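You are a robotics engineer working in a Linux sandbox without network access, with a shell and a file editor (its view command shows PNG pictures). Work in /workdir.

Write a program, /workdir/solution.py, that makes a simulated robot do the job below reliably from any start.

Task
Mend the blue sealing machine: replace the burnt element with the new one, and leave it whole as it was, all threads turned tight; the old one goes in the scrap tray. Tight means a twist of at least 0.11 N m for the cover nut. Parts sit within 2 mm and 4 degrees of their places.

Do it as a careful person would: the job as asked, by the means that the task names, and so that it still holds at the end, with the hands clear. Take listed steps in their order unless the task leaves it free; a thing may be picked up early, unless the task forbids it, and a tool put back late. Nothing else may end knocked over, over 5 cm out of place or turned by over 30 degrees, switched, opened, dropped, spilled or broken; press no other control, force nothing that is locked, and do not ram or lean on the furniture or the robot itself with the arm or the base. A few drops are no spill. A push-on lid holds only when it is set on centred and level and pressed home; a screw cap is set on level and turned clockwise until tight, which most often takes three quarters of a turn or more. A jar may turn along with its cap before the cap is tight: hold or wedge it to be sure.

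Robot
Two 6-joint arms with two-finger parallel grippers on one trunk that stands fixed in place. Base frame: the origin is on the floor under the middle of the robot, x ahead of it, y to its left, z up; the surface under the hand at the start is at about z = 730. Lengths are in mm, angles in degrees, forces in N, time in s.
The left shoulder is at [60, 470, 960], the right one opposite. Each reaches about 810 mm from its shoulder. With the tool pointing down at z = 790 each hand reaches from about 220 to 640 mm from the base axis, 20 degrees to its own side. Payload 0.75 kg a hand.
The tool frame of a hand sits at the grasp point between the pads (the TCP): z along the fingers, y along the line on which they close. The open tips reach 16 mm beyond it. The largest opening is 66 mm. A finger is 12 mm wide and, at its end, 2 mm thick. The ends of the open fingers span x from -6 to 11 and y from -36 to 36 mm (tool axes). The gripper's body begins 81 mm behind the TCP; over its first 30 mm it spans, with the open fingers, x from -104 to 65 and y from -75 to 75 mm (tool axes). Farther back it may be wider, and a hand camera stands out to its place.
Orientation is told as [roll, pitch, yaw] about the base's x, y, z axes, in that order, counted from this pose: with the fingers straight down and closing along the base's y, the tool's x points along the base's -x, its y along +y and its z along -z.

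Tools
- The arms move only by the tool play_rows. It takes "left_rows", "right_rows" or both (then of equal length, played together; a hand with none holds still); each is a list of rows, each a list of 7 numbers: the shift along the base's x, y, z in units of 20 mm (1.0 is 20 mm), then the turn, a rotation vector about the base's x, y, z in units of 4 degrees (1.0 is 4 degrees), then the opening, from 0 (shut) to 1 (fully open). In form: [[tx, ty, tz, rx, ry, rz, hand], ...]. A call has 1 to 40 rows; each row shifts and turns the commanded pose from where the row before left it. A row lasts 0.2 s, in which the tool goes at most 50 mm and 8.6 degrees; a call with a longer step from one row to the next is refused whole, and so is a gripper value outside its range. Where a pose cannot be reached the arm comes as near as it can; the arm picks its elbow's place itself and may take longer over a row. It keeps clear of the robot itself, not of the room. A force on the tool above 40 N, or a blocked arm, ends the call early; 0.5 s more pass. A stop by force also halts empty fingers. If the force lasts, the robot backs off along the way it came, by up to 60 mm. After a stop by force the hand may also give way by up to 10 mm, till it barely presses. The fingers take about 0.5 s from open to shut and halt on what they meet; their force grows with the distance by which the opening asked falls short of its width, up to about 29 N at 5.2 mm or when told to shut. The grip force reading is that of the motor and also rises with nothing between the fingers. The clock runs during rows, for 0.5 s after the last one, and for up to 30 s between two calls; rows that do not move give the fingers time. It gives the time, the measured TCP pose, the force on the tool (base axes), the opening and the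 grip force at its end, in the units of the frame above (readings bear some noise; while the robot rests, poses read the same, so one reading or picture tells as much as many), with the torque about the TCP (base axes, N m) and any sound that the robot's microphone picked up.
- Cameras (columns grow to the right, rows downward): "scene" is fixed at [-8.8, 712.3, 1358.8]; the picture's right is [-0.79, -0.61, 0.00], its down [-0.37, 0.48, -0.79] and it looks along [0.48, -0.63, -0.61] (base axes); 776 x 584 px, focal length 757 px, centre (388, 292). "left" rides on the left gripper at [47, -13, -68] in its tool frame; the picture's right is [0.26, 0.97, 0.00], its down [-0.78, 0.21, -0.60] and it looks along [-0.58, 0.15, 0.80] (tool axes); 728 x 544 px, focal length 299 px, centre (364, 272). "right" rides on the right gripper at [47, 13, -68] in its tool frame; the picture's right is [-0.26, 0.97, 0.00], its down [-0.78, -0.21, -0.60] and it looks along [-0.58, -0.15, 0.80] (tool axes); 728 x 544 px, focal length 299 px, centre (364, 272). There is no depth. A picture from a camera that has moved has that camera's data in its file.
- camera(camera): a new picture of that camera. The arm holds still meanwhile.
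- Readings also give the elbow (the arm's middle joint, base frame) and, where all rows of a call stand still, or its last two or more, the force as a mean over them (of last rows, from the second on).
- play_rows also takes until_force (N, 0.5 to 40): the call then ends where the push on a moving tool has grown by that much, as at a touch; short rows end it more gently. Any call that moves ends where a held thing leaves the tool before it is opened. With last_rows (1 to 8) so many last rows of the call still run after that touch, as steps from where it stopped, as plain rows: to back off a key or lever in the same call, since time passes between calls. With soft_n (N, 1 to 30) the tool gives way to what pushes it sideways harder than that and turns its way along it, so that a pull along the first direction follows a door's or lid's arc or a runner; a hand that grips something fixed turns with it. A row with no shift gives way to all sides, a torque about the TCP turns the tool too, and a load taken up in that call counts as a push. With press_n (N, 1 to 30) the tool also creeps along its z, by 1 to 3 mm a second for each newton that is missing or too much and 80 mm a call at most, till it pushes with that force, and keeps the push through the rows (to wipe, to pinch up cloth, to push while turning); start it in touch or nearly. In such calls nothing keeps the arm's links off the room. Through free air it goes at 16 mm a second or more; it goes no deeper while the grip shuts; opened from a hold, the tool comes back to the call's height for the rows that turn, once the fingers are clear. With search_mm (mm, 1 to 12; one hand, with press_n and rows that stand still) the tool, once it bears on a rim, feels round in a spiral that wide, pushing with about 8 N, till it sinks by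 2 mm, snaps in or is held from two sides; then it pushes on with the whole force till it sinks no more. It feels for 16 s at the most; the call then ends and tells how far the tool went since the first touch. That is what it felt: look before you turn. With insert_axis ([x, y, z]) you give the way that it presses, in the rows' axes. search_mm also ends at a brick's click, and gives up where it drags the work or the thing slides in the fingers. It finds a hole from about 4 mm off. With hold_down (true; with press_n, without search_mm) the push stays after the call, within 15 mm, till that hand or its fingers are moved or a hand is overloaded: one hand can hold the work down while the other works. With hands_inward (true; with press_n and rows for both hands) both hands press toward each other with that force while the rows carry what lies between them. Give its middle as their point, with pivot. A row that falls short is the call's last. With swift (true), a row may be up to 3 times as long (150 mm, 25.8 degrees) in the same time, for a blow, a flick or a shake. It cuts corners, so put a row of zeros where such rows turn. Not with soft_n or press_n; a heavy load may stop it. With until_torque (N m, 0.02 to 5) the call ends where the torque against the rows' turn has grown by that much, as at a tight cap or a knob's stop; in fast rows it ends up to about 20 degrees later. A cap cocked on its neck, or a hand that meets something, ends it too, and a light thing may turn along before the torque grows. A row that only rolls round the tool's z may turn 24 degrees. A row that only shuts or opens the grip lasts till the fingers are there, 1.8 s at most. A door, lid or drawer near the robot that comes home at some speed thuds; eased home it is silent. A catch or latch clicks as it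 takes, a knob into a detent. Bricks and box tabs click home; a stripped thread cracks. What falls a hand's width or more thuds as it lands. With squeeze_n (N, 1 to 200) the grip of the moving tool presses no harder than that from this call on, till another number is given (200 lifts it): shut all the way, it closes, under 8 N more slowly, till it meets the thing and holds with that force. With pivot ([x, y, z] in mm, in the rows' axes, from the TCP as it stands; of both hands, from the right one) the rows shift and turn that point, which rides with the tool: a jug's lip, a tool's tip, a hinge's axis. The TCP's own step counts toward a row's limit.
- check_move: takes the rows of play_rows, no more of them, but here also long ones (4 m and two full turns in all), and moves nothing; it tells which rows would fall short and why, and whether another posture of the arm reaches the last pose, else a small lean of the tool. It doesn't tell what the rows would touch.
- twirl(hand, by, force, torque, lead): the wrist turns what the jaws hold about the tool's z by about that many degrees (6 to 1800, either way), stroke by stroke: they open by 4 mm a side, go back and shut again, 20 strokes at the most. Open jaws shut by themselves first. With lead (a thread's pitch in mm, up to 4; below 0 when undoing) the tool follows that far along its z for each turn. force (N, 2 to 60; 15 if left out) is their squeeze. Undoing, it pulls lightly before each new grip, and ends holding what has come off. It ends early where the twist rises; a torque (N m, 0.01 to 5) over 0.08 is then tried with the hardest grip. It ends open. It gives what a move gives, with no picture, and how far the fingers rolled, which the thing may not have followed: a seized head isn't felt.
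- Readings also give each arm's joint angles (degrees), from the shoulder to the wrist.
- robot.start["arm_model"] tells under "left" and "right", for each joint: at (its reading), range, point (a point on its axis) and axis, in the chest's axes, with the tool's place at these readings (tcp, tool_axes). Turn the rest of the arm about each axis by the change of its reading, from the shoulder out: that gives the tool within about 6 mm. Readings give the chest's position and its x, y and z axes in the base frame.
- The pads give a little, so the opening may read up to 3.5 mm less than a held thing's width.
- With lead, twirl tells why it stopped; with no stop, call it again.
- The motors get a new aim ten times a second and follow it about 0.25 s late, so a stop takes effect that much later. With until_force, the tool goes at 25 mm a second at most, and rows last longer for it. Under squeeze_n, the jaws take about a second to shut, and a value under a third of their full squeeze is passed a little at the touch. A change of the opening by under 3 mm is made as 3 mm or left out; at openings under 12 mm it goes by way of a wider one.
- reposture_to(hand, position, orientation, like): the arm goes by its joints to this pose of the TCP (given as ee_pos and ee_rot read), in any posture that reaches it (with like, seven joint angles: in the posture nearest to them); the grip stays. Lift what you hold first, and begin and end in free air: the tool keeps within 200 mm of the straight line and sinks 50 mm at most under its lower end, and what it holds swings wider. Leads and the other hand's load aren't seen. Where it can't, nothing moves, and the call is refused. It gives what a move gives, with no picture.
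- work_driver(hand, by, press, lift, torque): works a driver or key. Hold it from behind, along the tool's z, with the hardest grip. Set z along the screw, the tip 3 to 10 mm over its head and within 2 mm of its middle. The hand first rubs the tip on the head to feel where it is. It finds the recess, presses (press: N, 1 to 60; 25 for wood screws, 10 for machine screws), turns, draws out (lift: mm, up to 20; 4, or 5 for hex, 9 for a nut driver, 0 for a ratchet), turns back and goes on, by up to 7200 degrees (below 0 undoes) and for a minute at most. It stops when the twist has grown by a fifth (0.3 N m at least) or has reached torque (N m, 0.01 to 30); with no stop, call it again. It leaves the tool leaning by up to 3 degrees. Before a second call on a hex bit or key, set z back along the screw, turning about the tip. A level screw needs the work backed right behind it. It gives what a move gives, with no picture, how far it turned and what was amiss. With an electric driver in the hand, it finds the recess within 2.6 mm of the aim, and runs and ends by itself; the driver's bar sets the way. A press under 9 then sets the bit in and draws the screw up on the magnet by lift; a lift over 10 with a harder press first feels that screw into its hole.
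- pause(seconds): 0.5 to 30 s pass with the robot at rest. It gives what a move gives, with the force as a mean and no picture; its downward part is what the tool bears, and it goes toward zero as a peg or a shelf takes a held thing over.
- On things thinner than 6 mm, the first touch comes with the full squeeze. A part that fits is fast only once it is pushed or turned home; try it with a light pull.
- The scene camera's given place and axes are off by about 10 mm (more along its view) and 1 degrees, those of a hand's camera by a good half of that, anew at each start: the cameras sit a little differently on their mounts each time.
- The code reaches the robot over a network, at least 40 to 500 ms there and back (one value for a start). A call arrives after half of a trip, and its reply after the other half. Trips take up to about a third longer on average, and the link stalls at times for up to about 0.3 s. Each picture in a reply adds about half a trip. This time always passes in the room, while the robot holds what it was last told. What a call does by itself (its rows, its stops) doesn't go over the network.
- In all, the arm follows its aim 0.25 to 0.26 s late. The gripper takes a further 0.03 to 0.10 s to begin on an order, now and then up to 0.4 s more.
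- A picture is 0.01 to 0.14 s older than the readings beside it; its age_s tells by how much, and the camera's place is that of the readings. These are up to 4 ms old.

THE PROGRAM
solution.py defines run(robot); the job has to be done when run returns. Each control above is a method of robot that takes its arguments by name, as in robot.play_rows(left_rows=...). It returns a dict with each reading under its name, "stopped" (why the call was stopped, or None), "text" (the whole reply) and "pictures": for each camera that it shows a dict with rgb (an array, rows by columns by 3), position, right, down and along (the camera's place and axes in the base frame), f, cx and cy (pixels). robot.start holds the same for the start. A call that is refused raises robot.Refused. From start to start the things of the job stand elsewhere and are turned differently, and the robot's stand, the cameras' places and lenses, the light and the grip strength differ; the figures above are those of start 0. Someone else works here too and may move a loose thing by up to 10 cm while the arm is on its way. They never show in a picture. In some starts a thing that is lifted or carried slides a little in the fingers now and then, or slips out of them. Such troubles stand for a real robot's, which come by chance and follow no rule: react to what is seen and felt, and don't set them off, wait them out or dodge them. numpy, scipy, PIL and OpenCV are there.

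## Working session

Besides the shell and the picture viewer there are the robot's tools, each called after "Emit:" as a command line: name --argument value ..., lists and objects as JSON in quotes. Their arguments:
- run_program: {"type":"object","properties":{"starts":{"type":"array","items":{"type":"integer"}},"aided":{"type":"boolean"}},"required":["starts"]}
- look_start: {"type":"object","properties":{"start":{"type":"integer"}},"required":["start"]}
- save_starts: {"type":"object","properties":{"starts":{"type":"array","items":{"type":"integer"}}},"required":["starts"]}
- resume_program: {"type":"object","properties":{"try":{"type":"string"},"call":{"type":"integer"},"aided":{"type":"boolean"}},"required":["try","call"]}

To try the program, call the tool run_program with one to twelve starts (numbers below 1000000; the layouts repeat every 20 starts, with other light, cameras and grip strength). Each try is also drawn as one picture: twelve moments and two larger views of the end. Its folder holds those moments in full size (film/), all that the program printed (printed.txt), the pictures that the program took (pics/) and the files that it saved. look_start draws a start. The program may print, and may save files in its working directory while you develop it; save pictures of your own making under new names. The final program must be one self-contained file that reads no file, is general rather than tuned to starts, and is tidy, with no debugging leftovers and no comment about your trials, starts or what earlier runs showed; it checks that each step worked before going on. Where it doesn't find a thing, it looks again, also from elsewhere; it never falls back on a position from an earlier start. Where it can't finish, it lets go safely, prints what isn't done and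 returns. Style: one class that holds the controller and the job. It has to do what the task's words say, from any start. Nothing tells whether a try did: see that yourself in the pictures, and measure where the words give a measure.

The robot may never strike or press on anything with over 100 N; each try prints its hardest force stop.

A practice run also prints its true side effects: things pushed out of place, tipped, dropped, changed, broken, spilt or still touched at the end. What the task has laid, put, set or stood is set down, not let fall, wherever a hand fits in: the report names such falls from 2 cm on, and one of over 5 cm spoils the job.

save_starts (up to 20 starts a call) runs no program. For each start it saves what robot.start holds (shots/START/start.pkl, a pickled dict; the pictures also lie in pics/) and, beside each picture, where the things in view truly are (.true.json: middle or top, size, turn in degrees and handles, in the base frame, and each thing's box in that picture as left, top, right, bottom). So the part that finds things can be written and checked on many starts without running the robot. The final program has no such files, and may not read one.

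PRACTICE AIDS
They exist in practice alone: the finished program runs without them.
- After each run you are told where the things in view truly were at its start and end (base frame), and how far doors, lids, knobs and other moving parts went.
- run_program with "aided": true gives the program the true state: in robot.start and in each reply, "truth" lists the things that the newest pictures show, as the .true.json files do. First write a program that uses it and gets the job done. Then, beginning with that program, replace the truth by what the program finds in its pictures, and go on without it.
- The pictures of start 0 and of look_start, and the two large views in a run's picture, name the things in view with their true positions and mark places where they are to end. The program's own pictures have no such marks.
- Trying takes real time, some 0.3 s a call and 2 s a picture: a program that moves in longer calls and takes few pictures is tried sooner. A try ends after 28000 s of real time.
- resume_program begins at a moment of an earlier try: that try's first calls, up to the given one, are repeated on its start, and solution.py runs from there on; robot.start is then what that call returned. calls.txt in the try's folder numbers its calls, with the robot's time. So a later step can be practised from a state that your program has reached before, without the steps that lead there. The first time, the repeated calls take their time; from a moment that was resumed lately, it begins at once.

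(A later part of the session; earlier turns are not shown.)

View /tmp/a.png

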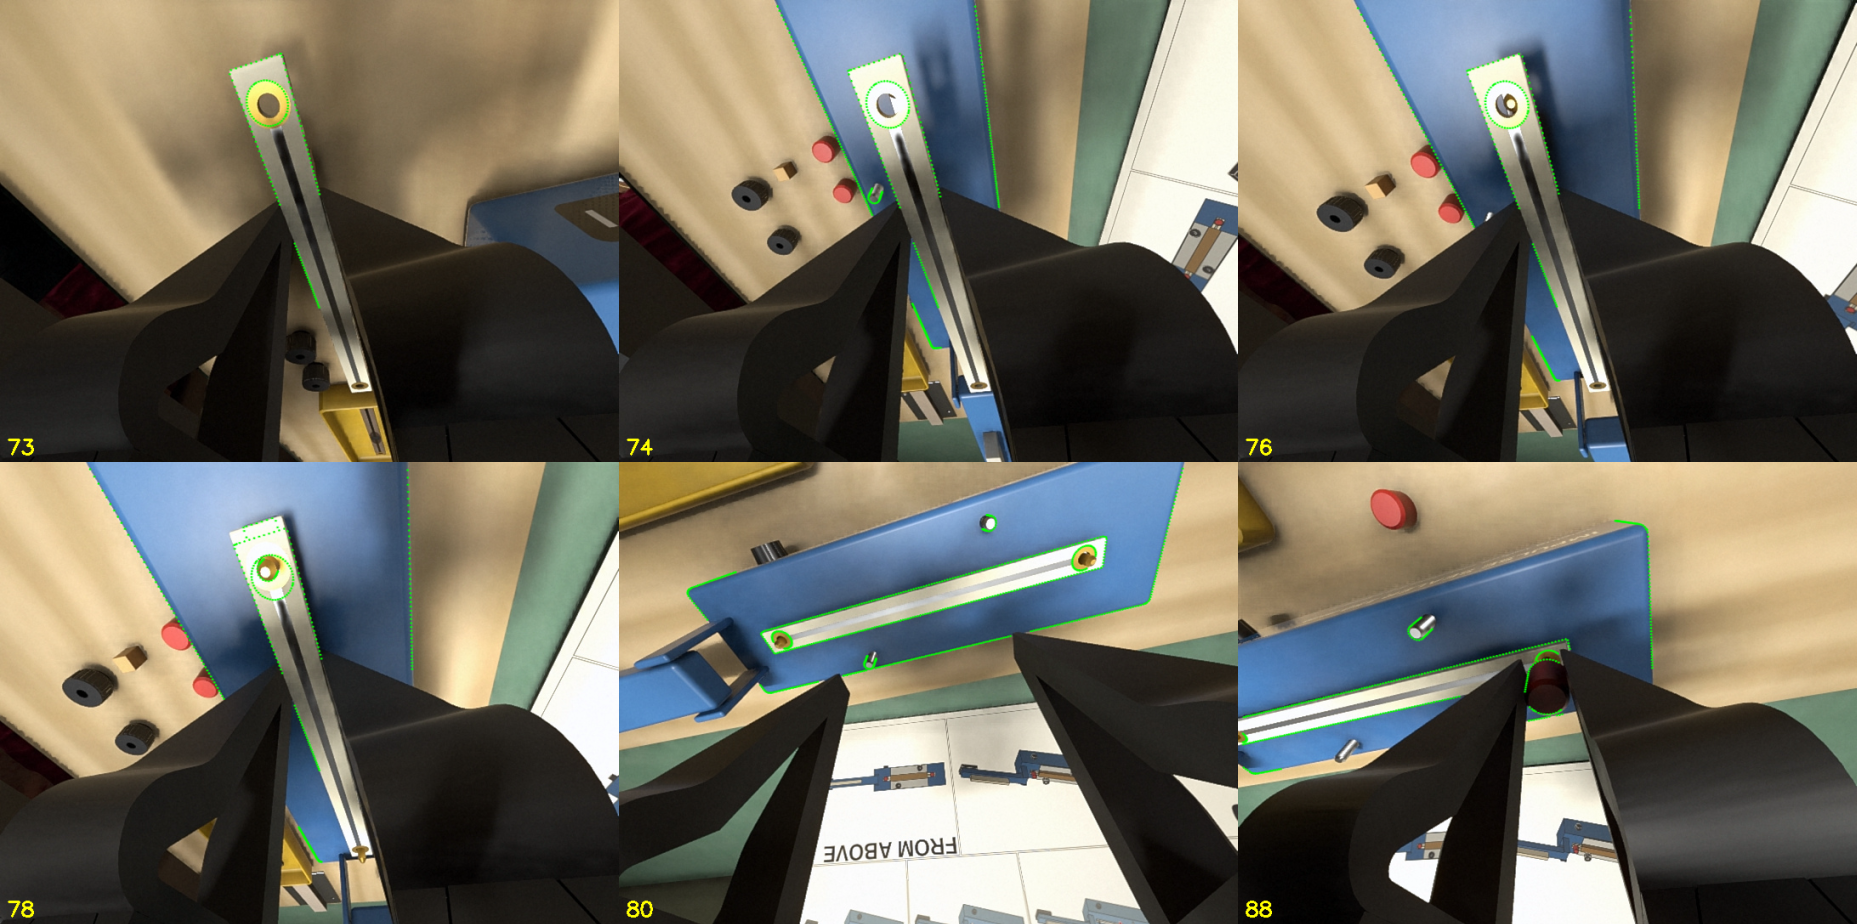

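```bash
cd /workdir; python3 dev/lk.py 3 0.85 014_start7:119,120,122,123,137,138; sed -n '/look 133 /,/look 138 /p' runs/014_start7/log.txt | sed 's/ t=[0-9.]*//; s/board:0.00/b/' | cut -c1-200
```

```text
look 133 [546] b[ 0.08 -0.23  0.12] sealer:0.49[-0.3   0.04  0.11] cover:0.85[-0.01 -0.01  0.01  0.1   0.05  0.02] len=224
      . [547] p=[ 1.    0.77 95.93] yaw=-89.8 tilt=[ 0.77 -0.53] F=[0.0, -1.2, 1.6] M=[-0.12, 0.06, 0.03] w=21.3 g=32.4 lag=[ 0.23  0.57  0.73  0.08 -0.18  0.08]
      . [548] p=[-0.13  0.44 94.63] yaw=-89.9 tilt=[ 0.57 -0.74] F=[-1.4, -1.9, 1.0] M=[0.09, -0.01, 0.08] w=21.3 g=33.6 lag=[ 0.19  0.59  0.58 -0.1  -0.04  0.41]
      . [549] p=[-0.8  -0.5  94.12] yaw=-89.8 tilt=[ 0.27 -1.03] F=[-2.0, -0.8, 1.2] M=[0.06, 0.03, -0.14] w=21.3 g=32.9 lag=[-0.06  0.5   0.66 -0.07 -0.38 -0.33]
      . [550] p=[-0.74  0.29 93.63] yaw=-89.5 tilt=[ 0.39 -0.82] F=[8.1, 8.1, -3.9] M=[-0.09, 0.04, -0.1] w=21.3 g=33.1 lag=[-0.15 -0.8   0.57  0.07 -0.35 -0.03]
      . [551] p=[-0.16 -0.37 93.5 ] yaw=-89.8 tilt=[ 0.68 -0.84] F=[9.1, 7.9, -4.4] M=[-0.04, 0.01, 0.14] w=21.3 g=32.6 lag=[-0.22 -0.78  0.33  0.05 -0.01  0.43]
look 134 [552] b[-0.09 -0.24  0.12] sealer:0.58[-0.19  0.24  0.13] cover:0.84[-0.   -0.01 -0.02  0.04  0.09 -0.03] len=228
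   before [ 0.29 -0.57 16.32  0.01 -0.09 -0.14]
      . [553] p=[-0.37  0.17 91.08] yaw=-89.7 tilt=[ 0.89 -0.43] F=[-0.9, -0.6, 6.1] M=[-0.05, 0.12, -0.06] w=21.3 g=33.1 lag=[ 0.06  1.09  0.17  0.08  0.02 -0.1 ]
look 135 [554] b[-0.14 -0.26  0.12] sealer:0.69[ 0.3   0.14 -0.11] cover:0.83[-0.03  0.29  0.02  0.24  0.14  0.06] len=230
   after [-0.36  0.49 13.81  0.67 -0.16  0.19]
      . [555] p=[-0.77  0.11 91.23] yaw=-89.5 tilt=[ 0.9  -0.41] F=[1.3, 0.8, 0.0] M=[-0.03, 0.07, -0.09] w=21.3 g=33.4 lag=[-0.02  0.01 -0.   -0.   -0.    0.08]
      . [556] p=[-1.93 -2.69 93.78] yaw=-90.0 tilt=[ 0.26 -1.42] F=[-3.0, -2.9, -3.5] M=[0.13, -0.06, 0.09] w=21.3 g=32.7 lag=[ 0.33 -0.43 -0.62 -0.14  0.14  0.47]
      . [557] p=[-0.49 -1.89 95.17] yaw=-89.7 tilt=[ 0.58 -1.3 ] F=[-0.5, -0.4, -5.2] M=[0.15, -0.06, -0.11] w=21.3 g=32.9 lag=[ 0.44 -0.62 -0.79 -0.05  0.31  0.11]
look 136 [558] b[ 0.04 -0.23  0.12] sealer:0.52[-0.33  0.05  0.09] cover:0.85[-0.01 -0.21 -0.03  0.06 -0.02 -0.01] len=226
      . [559] p=[ 0.49  1.99 95.52] yaw=-89.8 tilt=[ 1.16 -0.74] F=[-2.1, -2.1, 1.5] M=[-0.11, 0.04, 0.11] w=21.3 g=33.5 lag=[ 0.3   0.83 -0.57  0.34  0.53  0.43]
      . [560] p=[-1.45  1.85 95.16] yaw=-89.3 tilt=[ 0.59 -0.92] F=[-7.2, -6.2, -0.1] M=[0.05, -0.11, -0.04] w=21.3 g=33.4 lag=[-0.18  0.88 -0.47 -0.16  0.22  0.19]
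      . [561] p=[-0.59  1.08 93.81] yaw=-89.4 tilt=[ 0.78 -1.12] F=[-0.2, 0.1, 2.8] M=[0.01, 0.12, 0.08] w=21.3 g=33.4 lag=[-0.32  0.76  0.19 -0.13  0.18  0.79]
      . [562] p=[-1.07 -0.34 93.83] yaw=-90.3 tilt=[ 0.44 -1.25] F=[5.9, 6.3, -4.2] M=[-0.09, 0.02, 0.01] w=21.3 g=33.3 lag=[-0.31 -0.53  0.22  0.05  0.08  0.2 ]
      . [563] p=[-1.55 -1.32 94.  ] yaw=-89.8 tilt=[ 0.36 -1.54] F=[-0.5, -0.8, -3.8] M=[0.17, -0.04, -0.13] w=21.3 g=33.3 lag=[-0.3  -0.56  0.19 -0.07 -0.39 -0.23]
look 137 [564] b[ 0.06 -0.23  0.11] sealer:0.53[-0.3  -0.03  0.11] cover:0.83[-0.   -0.06 -0.01  0.03  0.01 -0.01] len=226
   before [-1.13 -1.46 16.61 -0.38  0.37 -0.09]
      . [565] p=[ 0.73 -0.61 91.16] yaw=-89.9 tilt=[ 0.66 -1.45] F=[-7.8, -7.4, 5.4] M=[0.02, 0.01, 0.02] w=21.3 g=33.1 lag=[-0.13  0.85  0.73  0.35 -1.17 -0.34]
look 138 [566] b[ 0.07 -0.3   0.17] sealer:0.66[ 0.37 -0.07 -0.09] cover:0.82[-0.03  0.77  0.14  0.5   0.37  0.08] len=232
```

View /tmp/a.png

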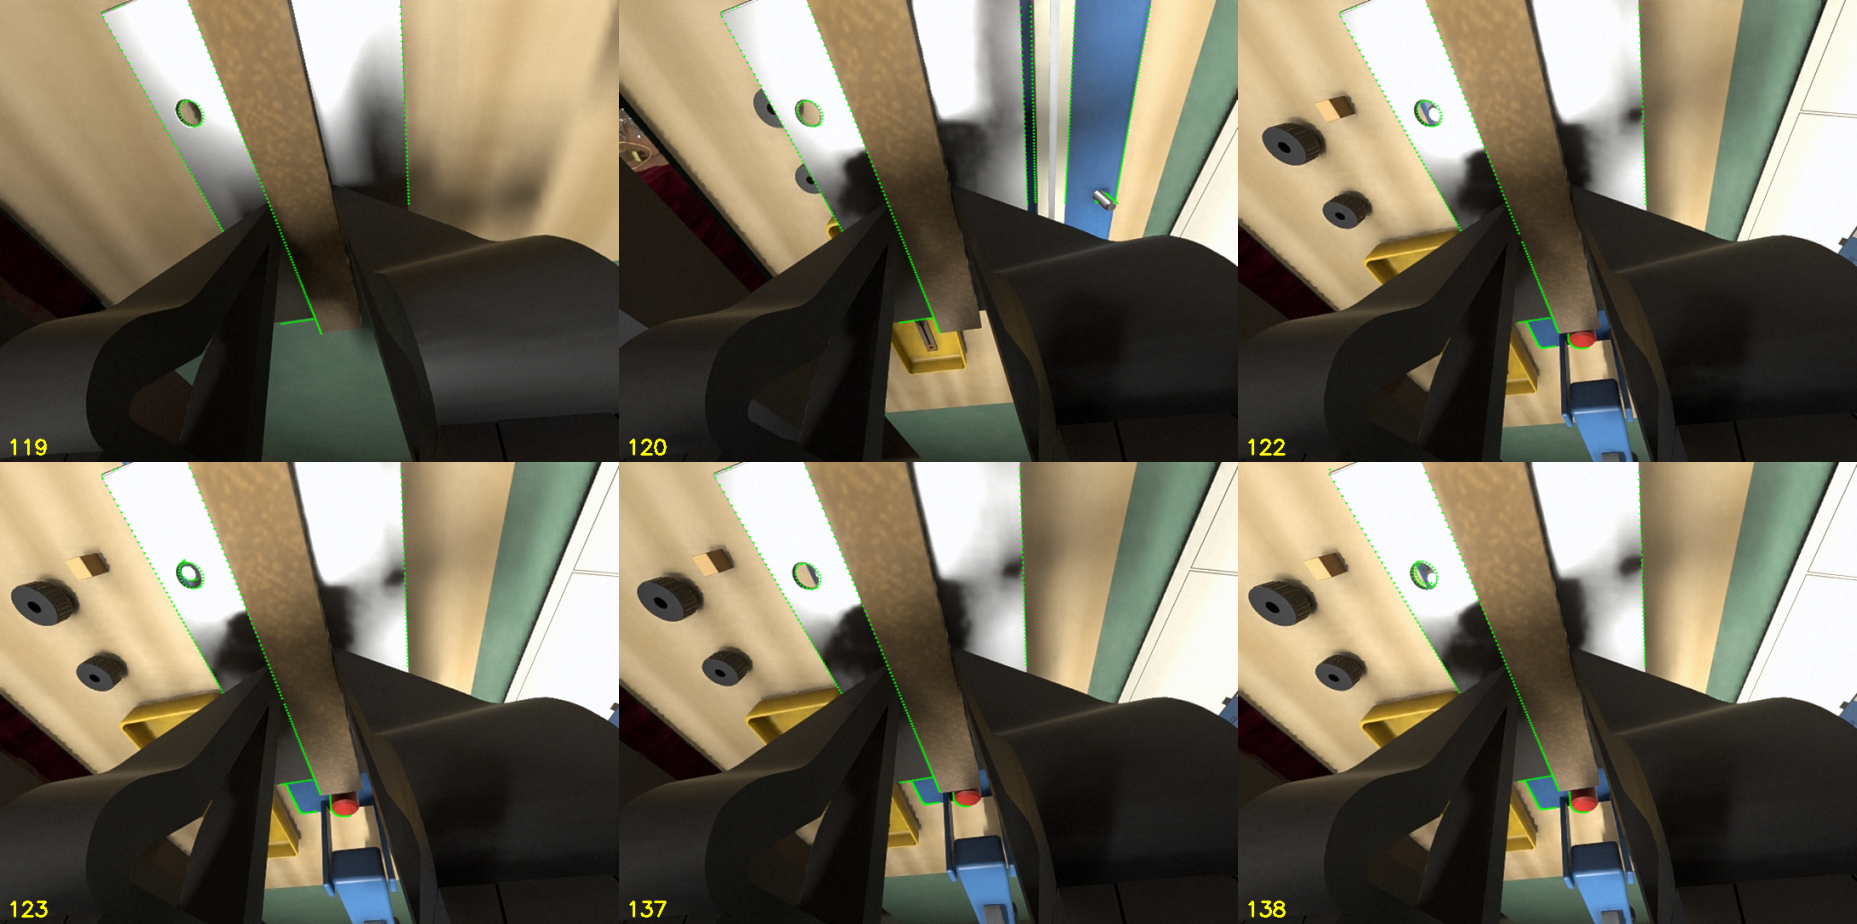

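```bash
cd /workdir; ls; ls dev; wc -l dev/*.py; cat dev/build.sh; cat dev/vis.py
```

```text
__pycache__
dev
pics
runs
shots
solution.py
start0
ba.py
ba1.py
base0.py
build.sh
crop.py
debug.py
fingerfit.py
job.py
kin.py
lk.py
m1.py
m2.py
m3.py
model.py
mont.py
old
tools.py
vis.py
zoom.py
   15 dev/ba.py
   39 dev/ba1.py
   21 dev/base0.py
    9 dev/crop.py
  111 dev/debug.py
   63 dev/fingerfit.py
  554 dev/job.py
   23 dev/kin.py
   37 dev/lk.py
   18 dev/m1.py
    3 dev/m2.py
   28 dev/m3.py
  116 dev/model.py
    9 dev/mont.py
   65 dev/tools.py
  280 dev/vis.py
   27 dev/zoom.py
 1418 total
#!/bin/bash
# build.sh main.py : solution.py = library + debug wrapper + main
cd /workdir; cat dev/vis.py dev/model.py dev/job.py dev/debug.py $1 > solution.py; python3 -m py_compile solution.py
import itertools

import cv2
import numpy as np
from scipy.spatial import ConvexHull
from scipy.spatial.transform import Rotation


def turn(vector):
    """Rotation matrix of a rotation vector in degrees."""
    return Rotation.from_rotvec(vector, degrees=True).as_matrix()


def turn_vector(matrix):
    return Rotation.from_matrix(matrix).as_rotvec(degrees=True)


def frame(position=(0, 0, 0), axes=None):
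    pose = np.eye(4)
    pose[:3, 3] = position
    if axes is not None:
        pose[:3, :3] = axes
    return pose


def nudge(step):
    """Pose of a six-vector: a shift in mm and a rotation vector in degrees."""
    return frame(step[:3], turn(step[3:]))


def gap(start, end):
    """The shift and the turn that lead from one pose to another."""
    return np.r_[end[:3, 3] - start[:3, 3], turn_vector(end[:3, :3] @ start[:3, :3].T)]


def between(start, end, share):
    step = gap(start, end) * share
    return frame(start[:3, 3] + step[:3], turn(step[3:]) @ start[:3, :3])


def flat(position, yaw=0.0):
    return frame(position, turn((0, 0, yaw)))


def yaw_of(pose):
    return np.degrees(np.arctan2(-pose[0, 1], pose[1, 1]))


def raised(pose, height):
    return frame((0, 0, height)) @ pose


def inverse(pose):
    return frame(-pose[:3, :3].T @ pose[:3, 3], pose[:3, :3].T)


def apply(pose, points):
    return np.asarray(points, float) @ pose[:3, :3].T + pose[:3, 3]


def unit(vectors):
    return vectors / np.maximum(np.linalg.norm(vectors, axis=-1, keepdims=True), 1e-12)


def solid(corners, colour=None, keep=None, hides=True, under=(), spacing=1.5):
    """A convex shape: its faces, and points along its edges that may show as its outline.

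    The outline is an edge of the colour, where keep(x, y, z) holds and no part named in under covers it.
    """
    corners = np.asarray(corners, float)
    hull = ConvexHull(corners)
    samples = []
    for face, neighbours in enumerate(hull.neighbors):
        for k, other in enumerate(neighbours):
            first, second = hull.equations[face, :3], hull.equations[other, :3]
            if other < face or first @ second > 1 - 1e-7:
                continue
            a, b = corners[np.delete(hull.simplices[face], k)]
            length = np.linalg.norm(b - a)
            count = int(np.ceil(length / spacing))
            for t in (np.arange(count) + 0.5) / count:
                samples.append([*(a + t * (b - a)), *((b - a) / length), *first, *second, length / count / spacing])
    samples = np.array(samples)
    samples = samples[samples[:, 12] > 0.05]
    if keep is not None:
        samples = samples[keep(*samples[:, :3].T)]
    return {"planes": np.unique(hull.equations.round(6), axis=0), "samples": samples,
            "colour": colour, "hides": hides, "under": under}


def box(low, high, radius=0.0):
    low, high = np.array(low, float) + radius, np.array(high, float) - radius
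    arc = np.radians(np.linspace(0, 90, 5))
    octant = np.array([[np.cos(a) * np.cos(b), np.sin(a) * np.cos(b), np.sin(b)] for a in arc for b in arc])
    signs = np.array([[x, y, z] for x in (-1, 1) for y in (-1, 1) for z in (-1, 1)])
    points = [np.where(sign < 0, low, high) + radius * octant * sign for sign in signs]
    return np.unique(np.vstack(points).round(6), axis=0)


def lathe(profile, at=(0, 0), sides=40):
    angles = np.arange(sides) * 2 * np.pi / sides
    return [[at[0] + r * np.cos(a), at[1] + r * np.sin(a), z] for r, z in profile for a in angles]


def project(view, points):
    return points[..., :2] / np.maximum(points[..., 2:], 1e-3) * view["f"] + view["centre"]


def rays(view, pixels):
    flat = (np.asarray(pixels, float) - view["centre"]) / view["f"]
    return np.concatenate([flat, np.ones_like(flat[..., :1])], axis=-1)


def hidden(shape, pose, points):
    """Which of the points (camera frame) lie behind or within the shape."""
    back = inverse(pose)
    eye, normals, offsets = back[:3, 3], shape["planes"][:, :3], shape["planes"][:, 3]
    rate = (apply(back, points) - eye) @ normals.T
    rate[np.abs(rate) < 1e-9] = 1e-9
    cross = -(normals @ eye + offsets) / rate
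    enter = np.where(rate < 0, cross, 0).max(axis=1)
    leave = np.where(rate > 0, cross, 1).min(axis=1)
    return np.maximum(enter, 0) < np.minimum(leave, 1)


def outline(view, shape, pose, scene):
    """The visible outline of a shape: body points, pixels, outward normals and weights."""
    s = shape["samples"]
    sight = inverse(pose)[:3, 3] - s[:, :3]
    s = s[((s[:, 6:9] * sight).sum(1) > 0) != ((s[:, 9:12] * sight).sum(1) > 0)]
    points = apply(pose, s[:, :3])
    pixels = project(view, points)
    inside = (points[:, 2] > 10) & (pixels > 5).all(1) & (pixels < view["size"] - 6).all(1)
    s, points, pixels = s[inside], points[inside], pixels[inside]
    along = project(view, points + 0.1 * s[:, 3:6] @ pose[:3, :3].T) - pixels
    normals = unit(along[:, ::-1] * [1, -1])
    plane = np.cross(points, s[:, 3:6] @ pose[:3, :3].T)
    plane *= np.sign((plane * ((s[:, 6:9] + s[:, 9:12]) @ pose[:3, :3].T)).sum(1))[:, None]
    normals *= np.sign((normals * plane[:, :2]).sum(1))[:, None]
    weights = s[:, 12] * np.minimum(np.linalg.norm(along, axis=1) * 4, 1)
    seen = np.ones(len(s), bool)
    for side in (-3, 3):
        probes = rays(view, pixels + side * normals) * (points[:, 2:] * 0.975 - 1)
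        for other, other_pose in scene:
            if other is not shape and other["hides"] and seen.any():
                seen[seen] = ~hidden(other, other_pose, probes[seen])
    return s[seen, :3], pixels[seen], normals[seen], weights[seen]


def shade(rgb, colour):
    """How much pixels look like a colour; a step of 1 is a clear edge."""
    if colour.startswith("not "):
        return 1 - shade(rgb, colour[4:])
    r, g, b = np.moveaxis(rgb, -1, 0)
    total = r + g + b + 25
    if colour == "dark":
        return -np.log(np.maximum(r, b) + 15) / 0.55
    if colour == "wood":
        return np.minimum(shade(rgb, "brown") * 2, 1) * shade(rgb, "not yellow") * shade(rgb, "not red")
    return np.clip({"blue": (b - r) / total / 0.17,
                    "red": ((r - g) / total - 0.12) / 0.16,
                    "yellow": ((g - b) / total - 0.11) / 0.07,
                    "brown": ((r - b) / total - 0.03) / 0.1,
                    "grey": (0.11 - np.abs(r - b) / total) / 0.07}[colour], 0, 1)


def pixels_at(image, pixels):
    return cv2.remap(image, pixels.clip(-9, 9999).astype(np.float32), None, cv2.INTER_LINEAR,
                     borderMode=cv2.BORDER_REPLICATE)


def find_edges(view, pixels, normals, colour, reach):
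    """Distance along each normal to the edge of the colour, and how clear that edge is."""
    steps = np.arange(-2 * reach - 8, 2 * reach + 9) / 2
    across = normals[:, None, ::-1] * [1, -1]
    grid = pixels[:, None] + steps[None, :, None] * normals[:, None]
    profile = sum(pixels_at(view["rgb"], grid + side * across) for side in (-1, 0, 1)) / 3
    sums = np.cumsum(shade(profile, colour), axis=1)
    middle = np.arange(8, len(steps) - 8)
    drop = (sums[:, middle - 1] - sums[:, middle - 6] - sums[:, middle + 5] + sums[:, middle]) / 5
    best = np.argmax(drop * np.exp(-0.5 * (steps[middle] / (1.2 * reach)) ** 2), axis=1)
    rows = np.arange(len(pixels))[:, None]
    clear = drop[rows[:, 0], best]
    at = middle[best]
    for _ in range(2):
        window = profile[rows, at[:, None] + np.arange(-4, 5)]
        change = np.diff(window, axis=1)
        rate = np.maximum((change * (window[:, -1:] - window[:, :1])).sum(2), 0) ** 2 + 1e-9
        offsets = steps[at] + (rate * np.arange(-3.5, 4)).sum(1) / rate.sum(1) / 2
        at = np.clip(np.rint((offsets - steps[0]) * 2).astype(int), 4, len(steps) - 5)
    return offsets, np.clip((clear - 0.2) / 0.4, 0, 1)


def best_step(view, shapes, scene, pivot, doubt):
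    """The step of a frame, on a grid as wide as the doubt, that lays the shapes in it best on edges."""
    pitches = np.maximum(np.array(doubt) / 4, 1.0)
    counts = (2.5 * np.array(doubt) / pitches).astype(int)
    steps = np.array(list(itertools.product(*(range(-n, n + 1) for n in counts)))) * pitches
    turns, score = turn(steps[:, 3:]), np.full(len(steps), 1e-3)
    for shape, pose in shapes:
        points, _, normals, weights = (values[::3] for values in outline(view, shape, pose, scene))
        if len(points):
            moved = apply(inverse(pivot) @ pose, points) @ turns.transpose(0, 2, 1) + steps[:, None, :3]
            pixels = project(view, apply(pivot, moved))
            inner, outer = (shade(pixels_at(view["soft"], pixels + side * normals), shape["colour"])
                            for side in (-3, 3))
            score += np.clip(inner - outer, 0, 1) @ weights
    return steps[np.argmax(score * np.exp(-0.01 * ((steps / np.maximum(doubt, 0.1)) ** 2).sum(1)))]


def fit(view, bodies, poses, start, covariance, reaches):
    """Lays the outlines of bodies on the edges of a picture.

    poses(x) gives each body's pose in the camera frame; x is expected at zero with this covariance.
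    Returns x, its new covariance, and for each body the length of outline expected and found.
    """
    x, known = start, np.linalg.inv(covariance)
    for reach in reaches:
        placed = poses(x)
        moved = [poses(x + step) for step in 1e-3 * np.eye(len(x))]
        scene = [(shape, pose) for body, pose in zip(bodies, placed) for shape in body]
        edges = []
        for index, body in enumerate(bodies):
            for shape in (shape for shape in body if shape["colour"]):
                points, pixels, normals, lengths = outline(view, shape, placed[index], scene)
                if len(points):
                    gaps, clear = find_edges(view, pixels, normals, shape["colour"], reach)
                    shifts = np.array([project(view, apply(other[index], points)) - pixels for other in moved])
                    slopes = (shifts * normals).sum(2).T / 1e-3
                    edges.append((gaps, slopes, lengths, lengths * clear, np.full(len(gaps), index)))
        if not edges:
            return start, covariance, np.zeros((len(bodies), 2))
        gaps, slopes, lengths, weights, owners = map(np.concatenate, zip(*edges))
        step, scale = np.zeros(len(x)), max(0.7, reach / 4)
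        for _ in range(8):
            trust = weights / (1 + ((gaps - slopes @ step) / scale) ** 2) ** 1.5 / scale
            information = known + slopes.T @ (slopes * trust[:, None])
            step = np.linalg.solve(information, slopes.T @ (trust * gaps) - known @ x)
        x = x + step
    found = weights * (np.abs(gaps - slopes @ step) < 1.3)
    return x, np.linalg.inv(information), np.c_[np.bincount(owners, lengths, len(bodies)),
                                                np.bincount(owners, found, len(bodies))]


def grid_around(centre, radius, cell):
    line = np.arange(-(radius // cell), radius // cell + 1) * cell
    return np.stack(np.meshgrid(centre[0] + line, centre[1] + line, indexing="ij"), axis=-1)


def match_marks(view, camera, marks, places, height, yaws, screens=()):
    """How well a picture shows a thing's marks of colour at each yaw and each place of a square grid.

    A mark is a colour and level points in the thing's frame. What the screens hide counts as not shown.
    """
    cell, size = places[1, 0, 0] - places[0, 0, 0], len(places)
    margin = int(max(np.linalg.norm(np.array(points)[:, :2], axis=1).max() for _, points in marks) / cell) + 2
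    wide = grid_around(places[size // 2, size // 2], (size // 2 + margin + 0.5) * cell, cell)
    scores = np.ones((len(yaws), size, size), np.float32)
    for colour, points in marks:
        spots = apply(inverse(camera), np.dstack([wide, np.full(wide.shape[:2], height + points[0][2])]))
        pixels = project(view, spots)
        shown = (spots[..., 2] > 10) & (pixels > 0).all(-1) & (pixels < view["size"] - 1).all(-1)
        for shape, pose in screens:
            shown[shown] = ~hidden(shape, pose, spots[shown])
        plan = shade(pixels_at(view["soft"], pixels), colour) * shown
        for score, yaw in zip(scores, yaws):
            corners = np.rint(apply(flat((0, 0, 0), yaw), points)[:, :2] / cell).astype(int) + margin
            share = sum(plan[i:i + size, j:j + size] for i, j in corners) / len(points)
            score *= (0.05 + 0.95 * share) ** (1 / len(marks))
    return scores


def dots(xs, ys, z):
    return [(x, y, z) for x in xs for y in ys]


def rim(x, y, z):
    """Points round a rectangle, as many on its ends as on its sides."""
    shares = np.linspace(-0.85, 0.85, 7)
    return dots((-x, x), shares * y, z) + dots(shares * x, (-y, y), z)
```

```bash
cd /workdir; cat dev/model.py
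```

```text
# The sealer's frame lies on the work board under the middle of its body, y away from the hinge, z up.
# A part's frame lies in the middle of its underside, y along its length.
BOARD_Z = 740.0
DECK, PLATE, BED, STRIP = 57.0, 59.0, 63.0, 67.0
RIDGE_TOP, STUD_TOP, POST_TOP = 70.0, 71.5, 75.0
THREAD, PITCH = 6.3, 1.0
STUDS = [(-28.0, 42.0), (28.0, -42.0)]
POSTS = [(0.0, 88.0), (0.0, -88.0)]
NUTS, CAPS, ELEMENTS = ("nut 0", "nut 1"), ("cap 0", "cap 1"), ("old", "new")
HOMES = {**{nut: frame((*stud, PLATE)) for nut, stud in zip(NUTS, STUDS)},
         **{cap: frame((*post, STRIP)) for cap, post in zip(CAPS, POSTS)},
         "cover": frame((0, 0, DECK)), "old": frame((0, 0, BED)), "new": frame((0, 0, BED))}

BODY = box((-40, -135, 0), (40, 135, DECK), 4)
EYELETS = [lathe([(5.75, 3.9), (5.75, 4)], post, 24) for post in POSTS]
TIP = 16.0
FINGER_END = np.array([(-2.15, 0.26, TIP), (7.75, 0.26, TIP), (8.15, 1.5, TIP), (-2.15, 1.5, TIP),
                       (-5.45, 0.26, -14), (10.25, 0.26, -14), (14.45, 13.75, -14), (-5.45, 13.75, -14)])
FINGER_ROOT = np.array([*FINGER_END[4:], (-20, 0.26, -60), (15, 0.26, -60), (27, 36, -45), (-11, 36, -45)])
FINGER_LINK = np.array(box((-14, 8, -70), (12, 62, -24)))
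FINGERS = {"finger 0": -1, "finger 1": 1}
SHAPES = {
    "sealer": [
        solid(BODY, "blue", lambda x, y, z: (z > 8) & (abs(y) > 75)),
        solid(BODY, "blue", lambda x, y, z: (z > 8) & (abs(y) <= 75), hides=False, under=("cover",)),
        solid(box((-21, -137, DECK), (21, -115, 109))),
        solid(box((-16, -385, 86), (16, -115, 110))),
        solid(box((-51, -102, 18), (-40, -78, 42))),
        solid(box((-4.3, -98, BED - 1), (4.3, 98, BED)), "not blue", under=ELEMENTS),
        *(solid(lathe([(2.4, BED), (2.4, 72), (1.3, POST_TOP)], post, 20), "brown", lambda x, y, z: z > BED + 1,
                under=ELEMENTS, spacing=1) for post in POSTS),
        *(solid(lathe([(3, DECK), (3, STUD_TOP - 0.7), (2.3, STUD_TOP)], stud, 20), "not blue",
                lambda x, y, z: z > DECK + 3, under=("cover",), spacing=1) for stud in STUDS)],
    "nut": [solid(lathe([(10.3, 0), (11.35, 1.5), (11.45, 14.5), (11, 16)]), "dark")],
    "cap": [solid(lathe([(7.65, 0), (7.97, 13.7), (7.1, 15)]), "red")],
    "cover": [
        solid(box((-38, -70, 0), (38, 70, 2)), "grey", lambda x, y, z: (abs(x) > 13) & (abs(x) < 35)),
        solid(box((-38, -70, 0), (38, 70, 2)), "grey", lambda x, y, z: abs(x) > 37, hides=False, under=("cover",)),
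        solid(box((-11, -70, 2), (11, 70, RIDGE_TOP - DECK)), "brown", lambda x, y, z: (z > 12.9) & (abs(y) < 69)),
        *(solid(lathe([(3.8, 0.9), (3.8, 1.1)], stud, 24), "not grey", hides=False, under=("cover",), spacing=1)
          for stud in STUDS)],
    "old": [solid(box((-7, -98, 0), (7, 98, 4)), "dark", under=("old",)),
            *(solid(eyelet, "yellow", hides=False, under=CAPS, spacing=1) for eyelet in EYELETS)],
    "new": [solid(box((-7, -98, 0), (7, 98, 4)), "grey"),
            *(solid(eyelet, "brown", hides=False, under=CAPS, spacing=1) for eyelet in EYELETS)],
    "tray": [solid([p for x in (-30, 30) for y in (-115, 115) for p in lathe([(10, 0), (10, 22)], (x, y), 16)],
                   "yellow", lambda x, y, z: z > 21, hides=False)],
    **{finger: [solid(FINGER_END * (1, side, 1), "dark", lambda x, y, z: (z > -13.9) & ((x > 0) | (abs(y) < 0.3))),
                solid(FINGER_ROOT * (1, side, 1)), solid(FINGER_LINK * (1, side, 1))] for finger, side in FINGERS.items()},
}
MARKS = {
    "whole sealer": [("blue", dots((-30, -18, 18, 30), (-105, -85, 80, 95, 110, 125), DECK)),
                     ("blue", dots((-12, 12), (-135, -150, -165, -180), 100)),
                     ("not blue", dots((-20, 0, 20), (-50, -25, 0, 25, 50), 65) + dots((0,), (230, 260), 65)),
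                     ("red", dots((0,), (-88, 88), 78))],
    "sealer": [("blue", dots((-34, -20, 20, 34), (-108, -90, 80, 104, 128), DECK)), ("not blue", rim(50, 145, DECK))],
    "nut": [("grey", lathe([(7, 16)], sides=12)), ("not grey", lathe([(21, 16)], sides=16))],
    "cap": [("red", lathe([(4, 15)], sides=8)), ("not red", lathe([(17, 15)], sides=16))],
    "cover": [("grey", dots((-33, -18, 18, 33), range(-64, 65, 16), 2)), ("not grey", rim(45, 77, 2)),
              ("brown", dots((-6, 6), range(-64, 65, 16), 13))],
    "old": [("not wood", dots((-3, 3), range(-75, 76, 15), 4)), ("not grey", rim(13, 105, 4)),
            ("yellow", dots((-4, 4), (-88, 88), 4))],
    "new": [("grey", dots((-3, 3), range(-75, 76, 15), 4)), ("not grey", dots((-13, 13), range(-90, 91, 20), 4)),
            ("grey", dots((-3, 3), (-78, 78), 4)), ("not grey", dots((-3, 3), (-104, -88, 88, 104), 4))],
    "tray": [("yellow", rim(32, 117, 20)), ("not yellow", rim(50, 135, 20))],
}
WOOD = np.array([168.0, 148.0, 112.0])

# For each kind of part: the grasp point in its frame, its width and the opening to come with.
GRIPS = {"nut": ((0, 0, 22), 22.5, 32), "cap": ((0, 0, 19), 16, 27), "cover": ((0, 0, 21), 22, 34),
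         "old": ((0, 0, 13.5), 14, 26), "new": ((0, 48, 13.5), 14, 26)}
# Heights of a part's underside: where it meets the tips of its pins, and where it comes to rest on them.
SEATS = {"nut": (STUD_TOP, PLATE + THREAD), "cap": (POST_TOP, STRIP), "cover": (STUD_TOP, DECK), "new": (POST_TOP, BED)}
TRAVEL_Z = 145.0
REACH = (260.0, 560.0)

# The arm: which of the seven readings are joints, and per joint its dead band (degrees),
# the lead that bears the arm's weight (degrees) and its stiffness (N m a radian).
DOWN = np.diag([-1.0, 1.0, -1.0])
JOINTS = [0, 1, 3, 4, 5, 6]
FRICTION = np.array([0.22, 0.65, 0.35, 0.25, 0.12, 0.42])
SAG = np.array([0.0, -0.68, -0.5, 0.0, 0.0, 0.0])
STIFFNESS = np.array([43.0, 265.0, 250.0, 10.0, 37.0, 10.4])
WRIST = np.eye(6)[5]
STILL = np.zeros(6)


def kind(name):
    return name if name in SHAPES else name.split()[0]


def upright(position, yaw=0.0):
    """Pose of the tool pointing straight down."""
    return flat(position, yaw) @ frame(axes=DOWN)


def finger_points():
    """Points over the outside of one finger."""
    return np.vstack([corners[:4] + share * (corners[4:] - corners[:4])
                      for corners in (FINGER_END, FINGER_ROOT) for share in np.linspace(0, 1, 9)])


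PALM = np.array(dots(np.linspace(-104, 65, 12), np.linspace(-75, 75, 11), -81))
FOOTPRINTS = {"sealer": (40, 135), "nut": (12, 12), "cap": (8, 8), "cover": (38, 70), "old": (7, 98),
              "new": (7, 98), "tray": (40, 125)}

# How far a body may be from where it is believed to be: mm along, and degrees about, its own axes.
LEVEL = (0, 0, 1.2, 0.3, 0.3, 0)
SLID = (2.5, 2.5, 0, 0, 0, 1.0)
LOOSE = {"nut": (3, 3, 0.3, 0, 0, 0), "cap": (3, 3, 0.3, 0, 0, 0), "cover": (3, 3, 0.3, 0, 0, 1.5),
         "old": (3, 3, 1, 0, 0, 1.5), "new": (3, 3, 1, 0, 0, 1.5), "tray": (4, 4, 0.3, 0, 0, 2)}
HELD = {"nut": (2, 0.5, 1.5, 0, 0, 0), "cap": (2, 0.5, 1.5, 0, 0, 0), "cover": (0.5, 2, 1, 1, 0.3, 0.5),
        "new": (0.5, 2, 1, 1, 0.3, 0.5)}
LOOKOUTS = [(-90, 60), (-10, 240), (-110, -330), (-110, -130), (-110, 260), (70, 100), (70, -150)]
```

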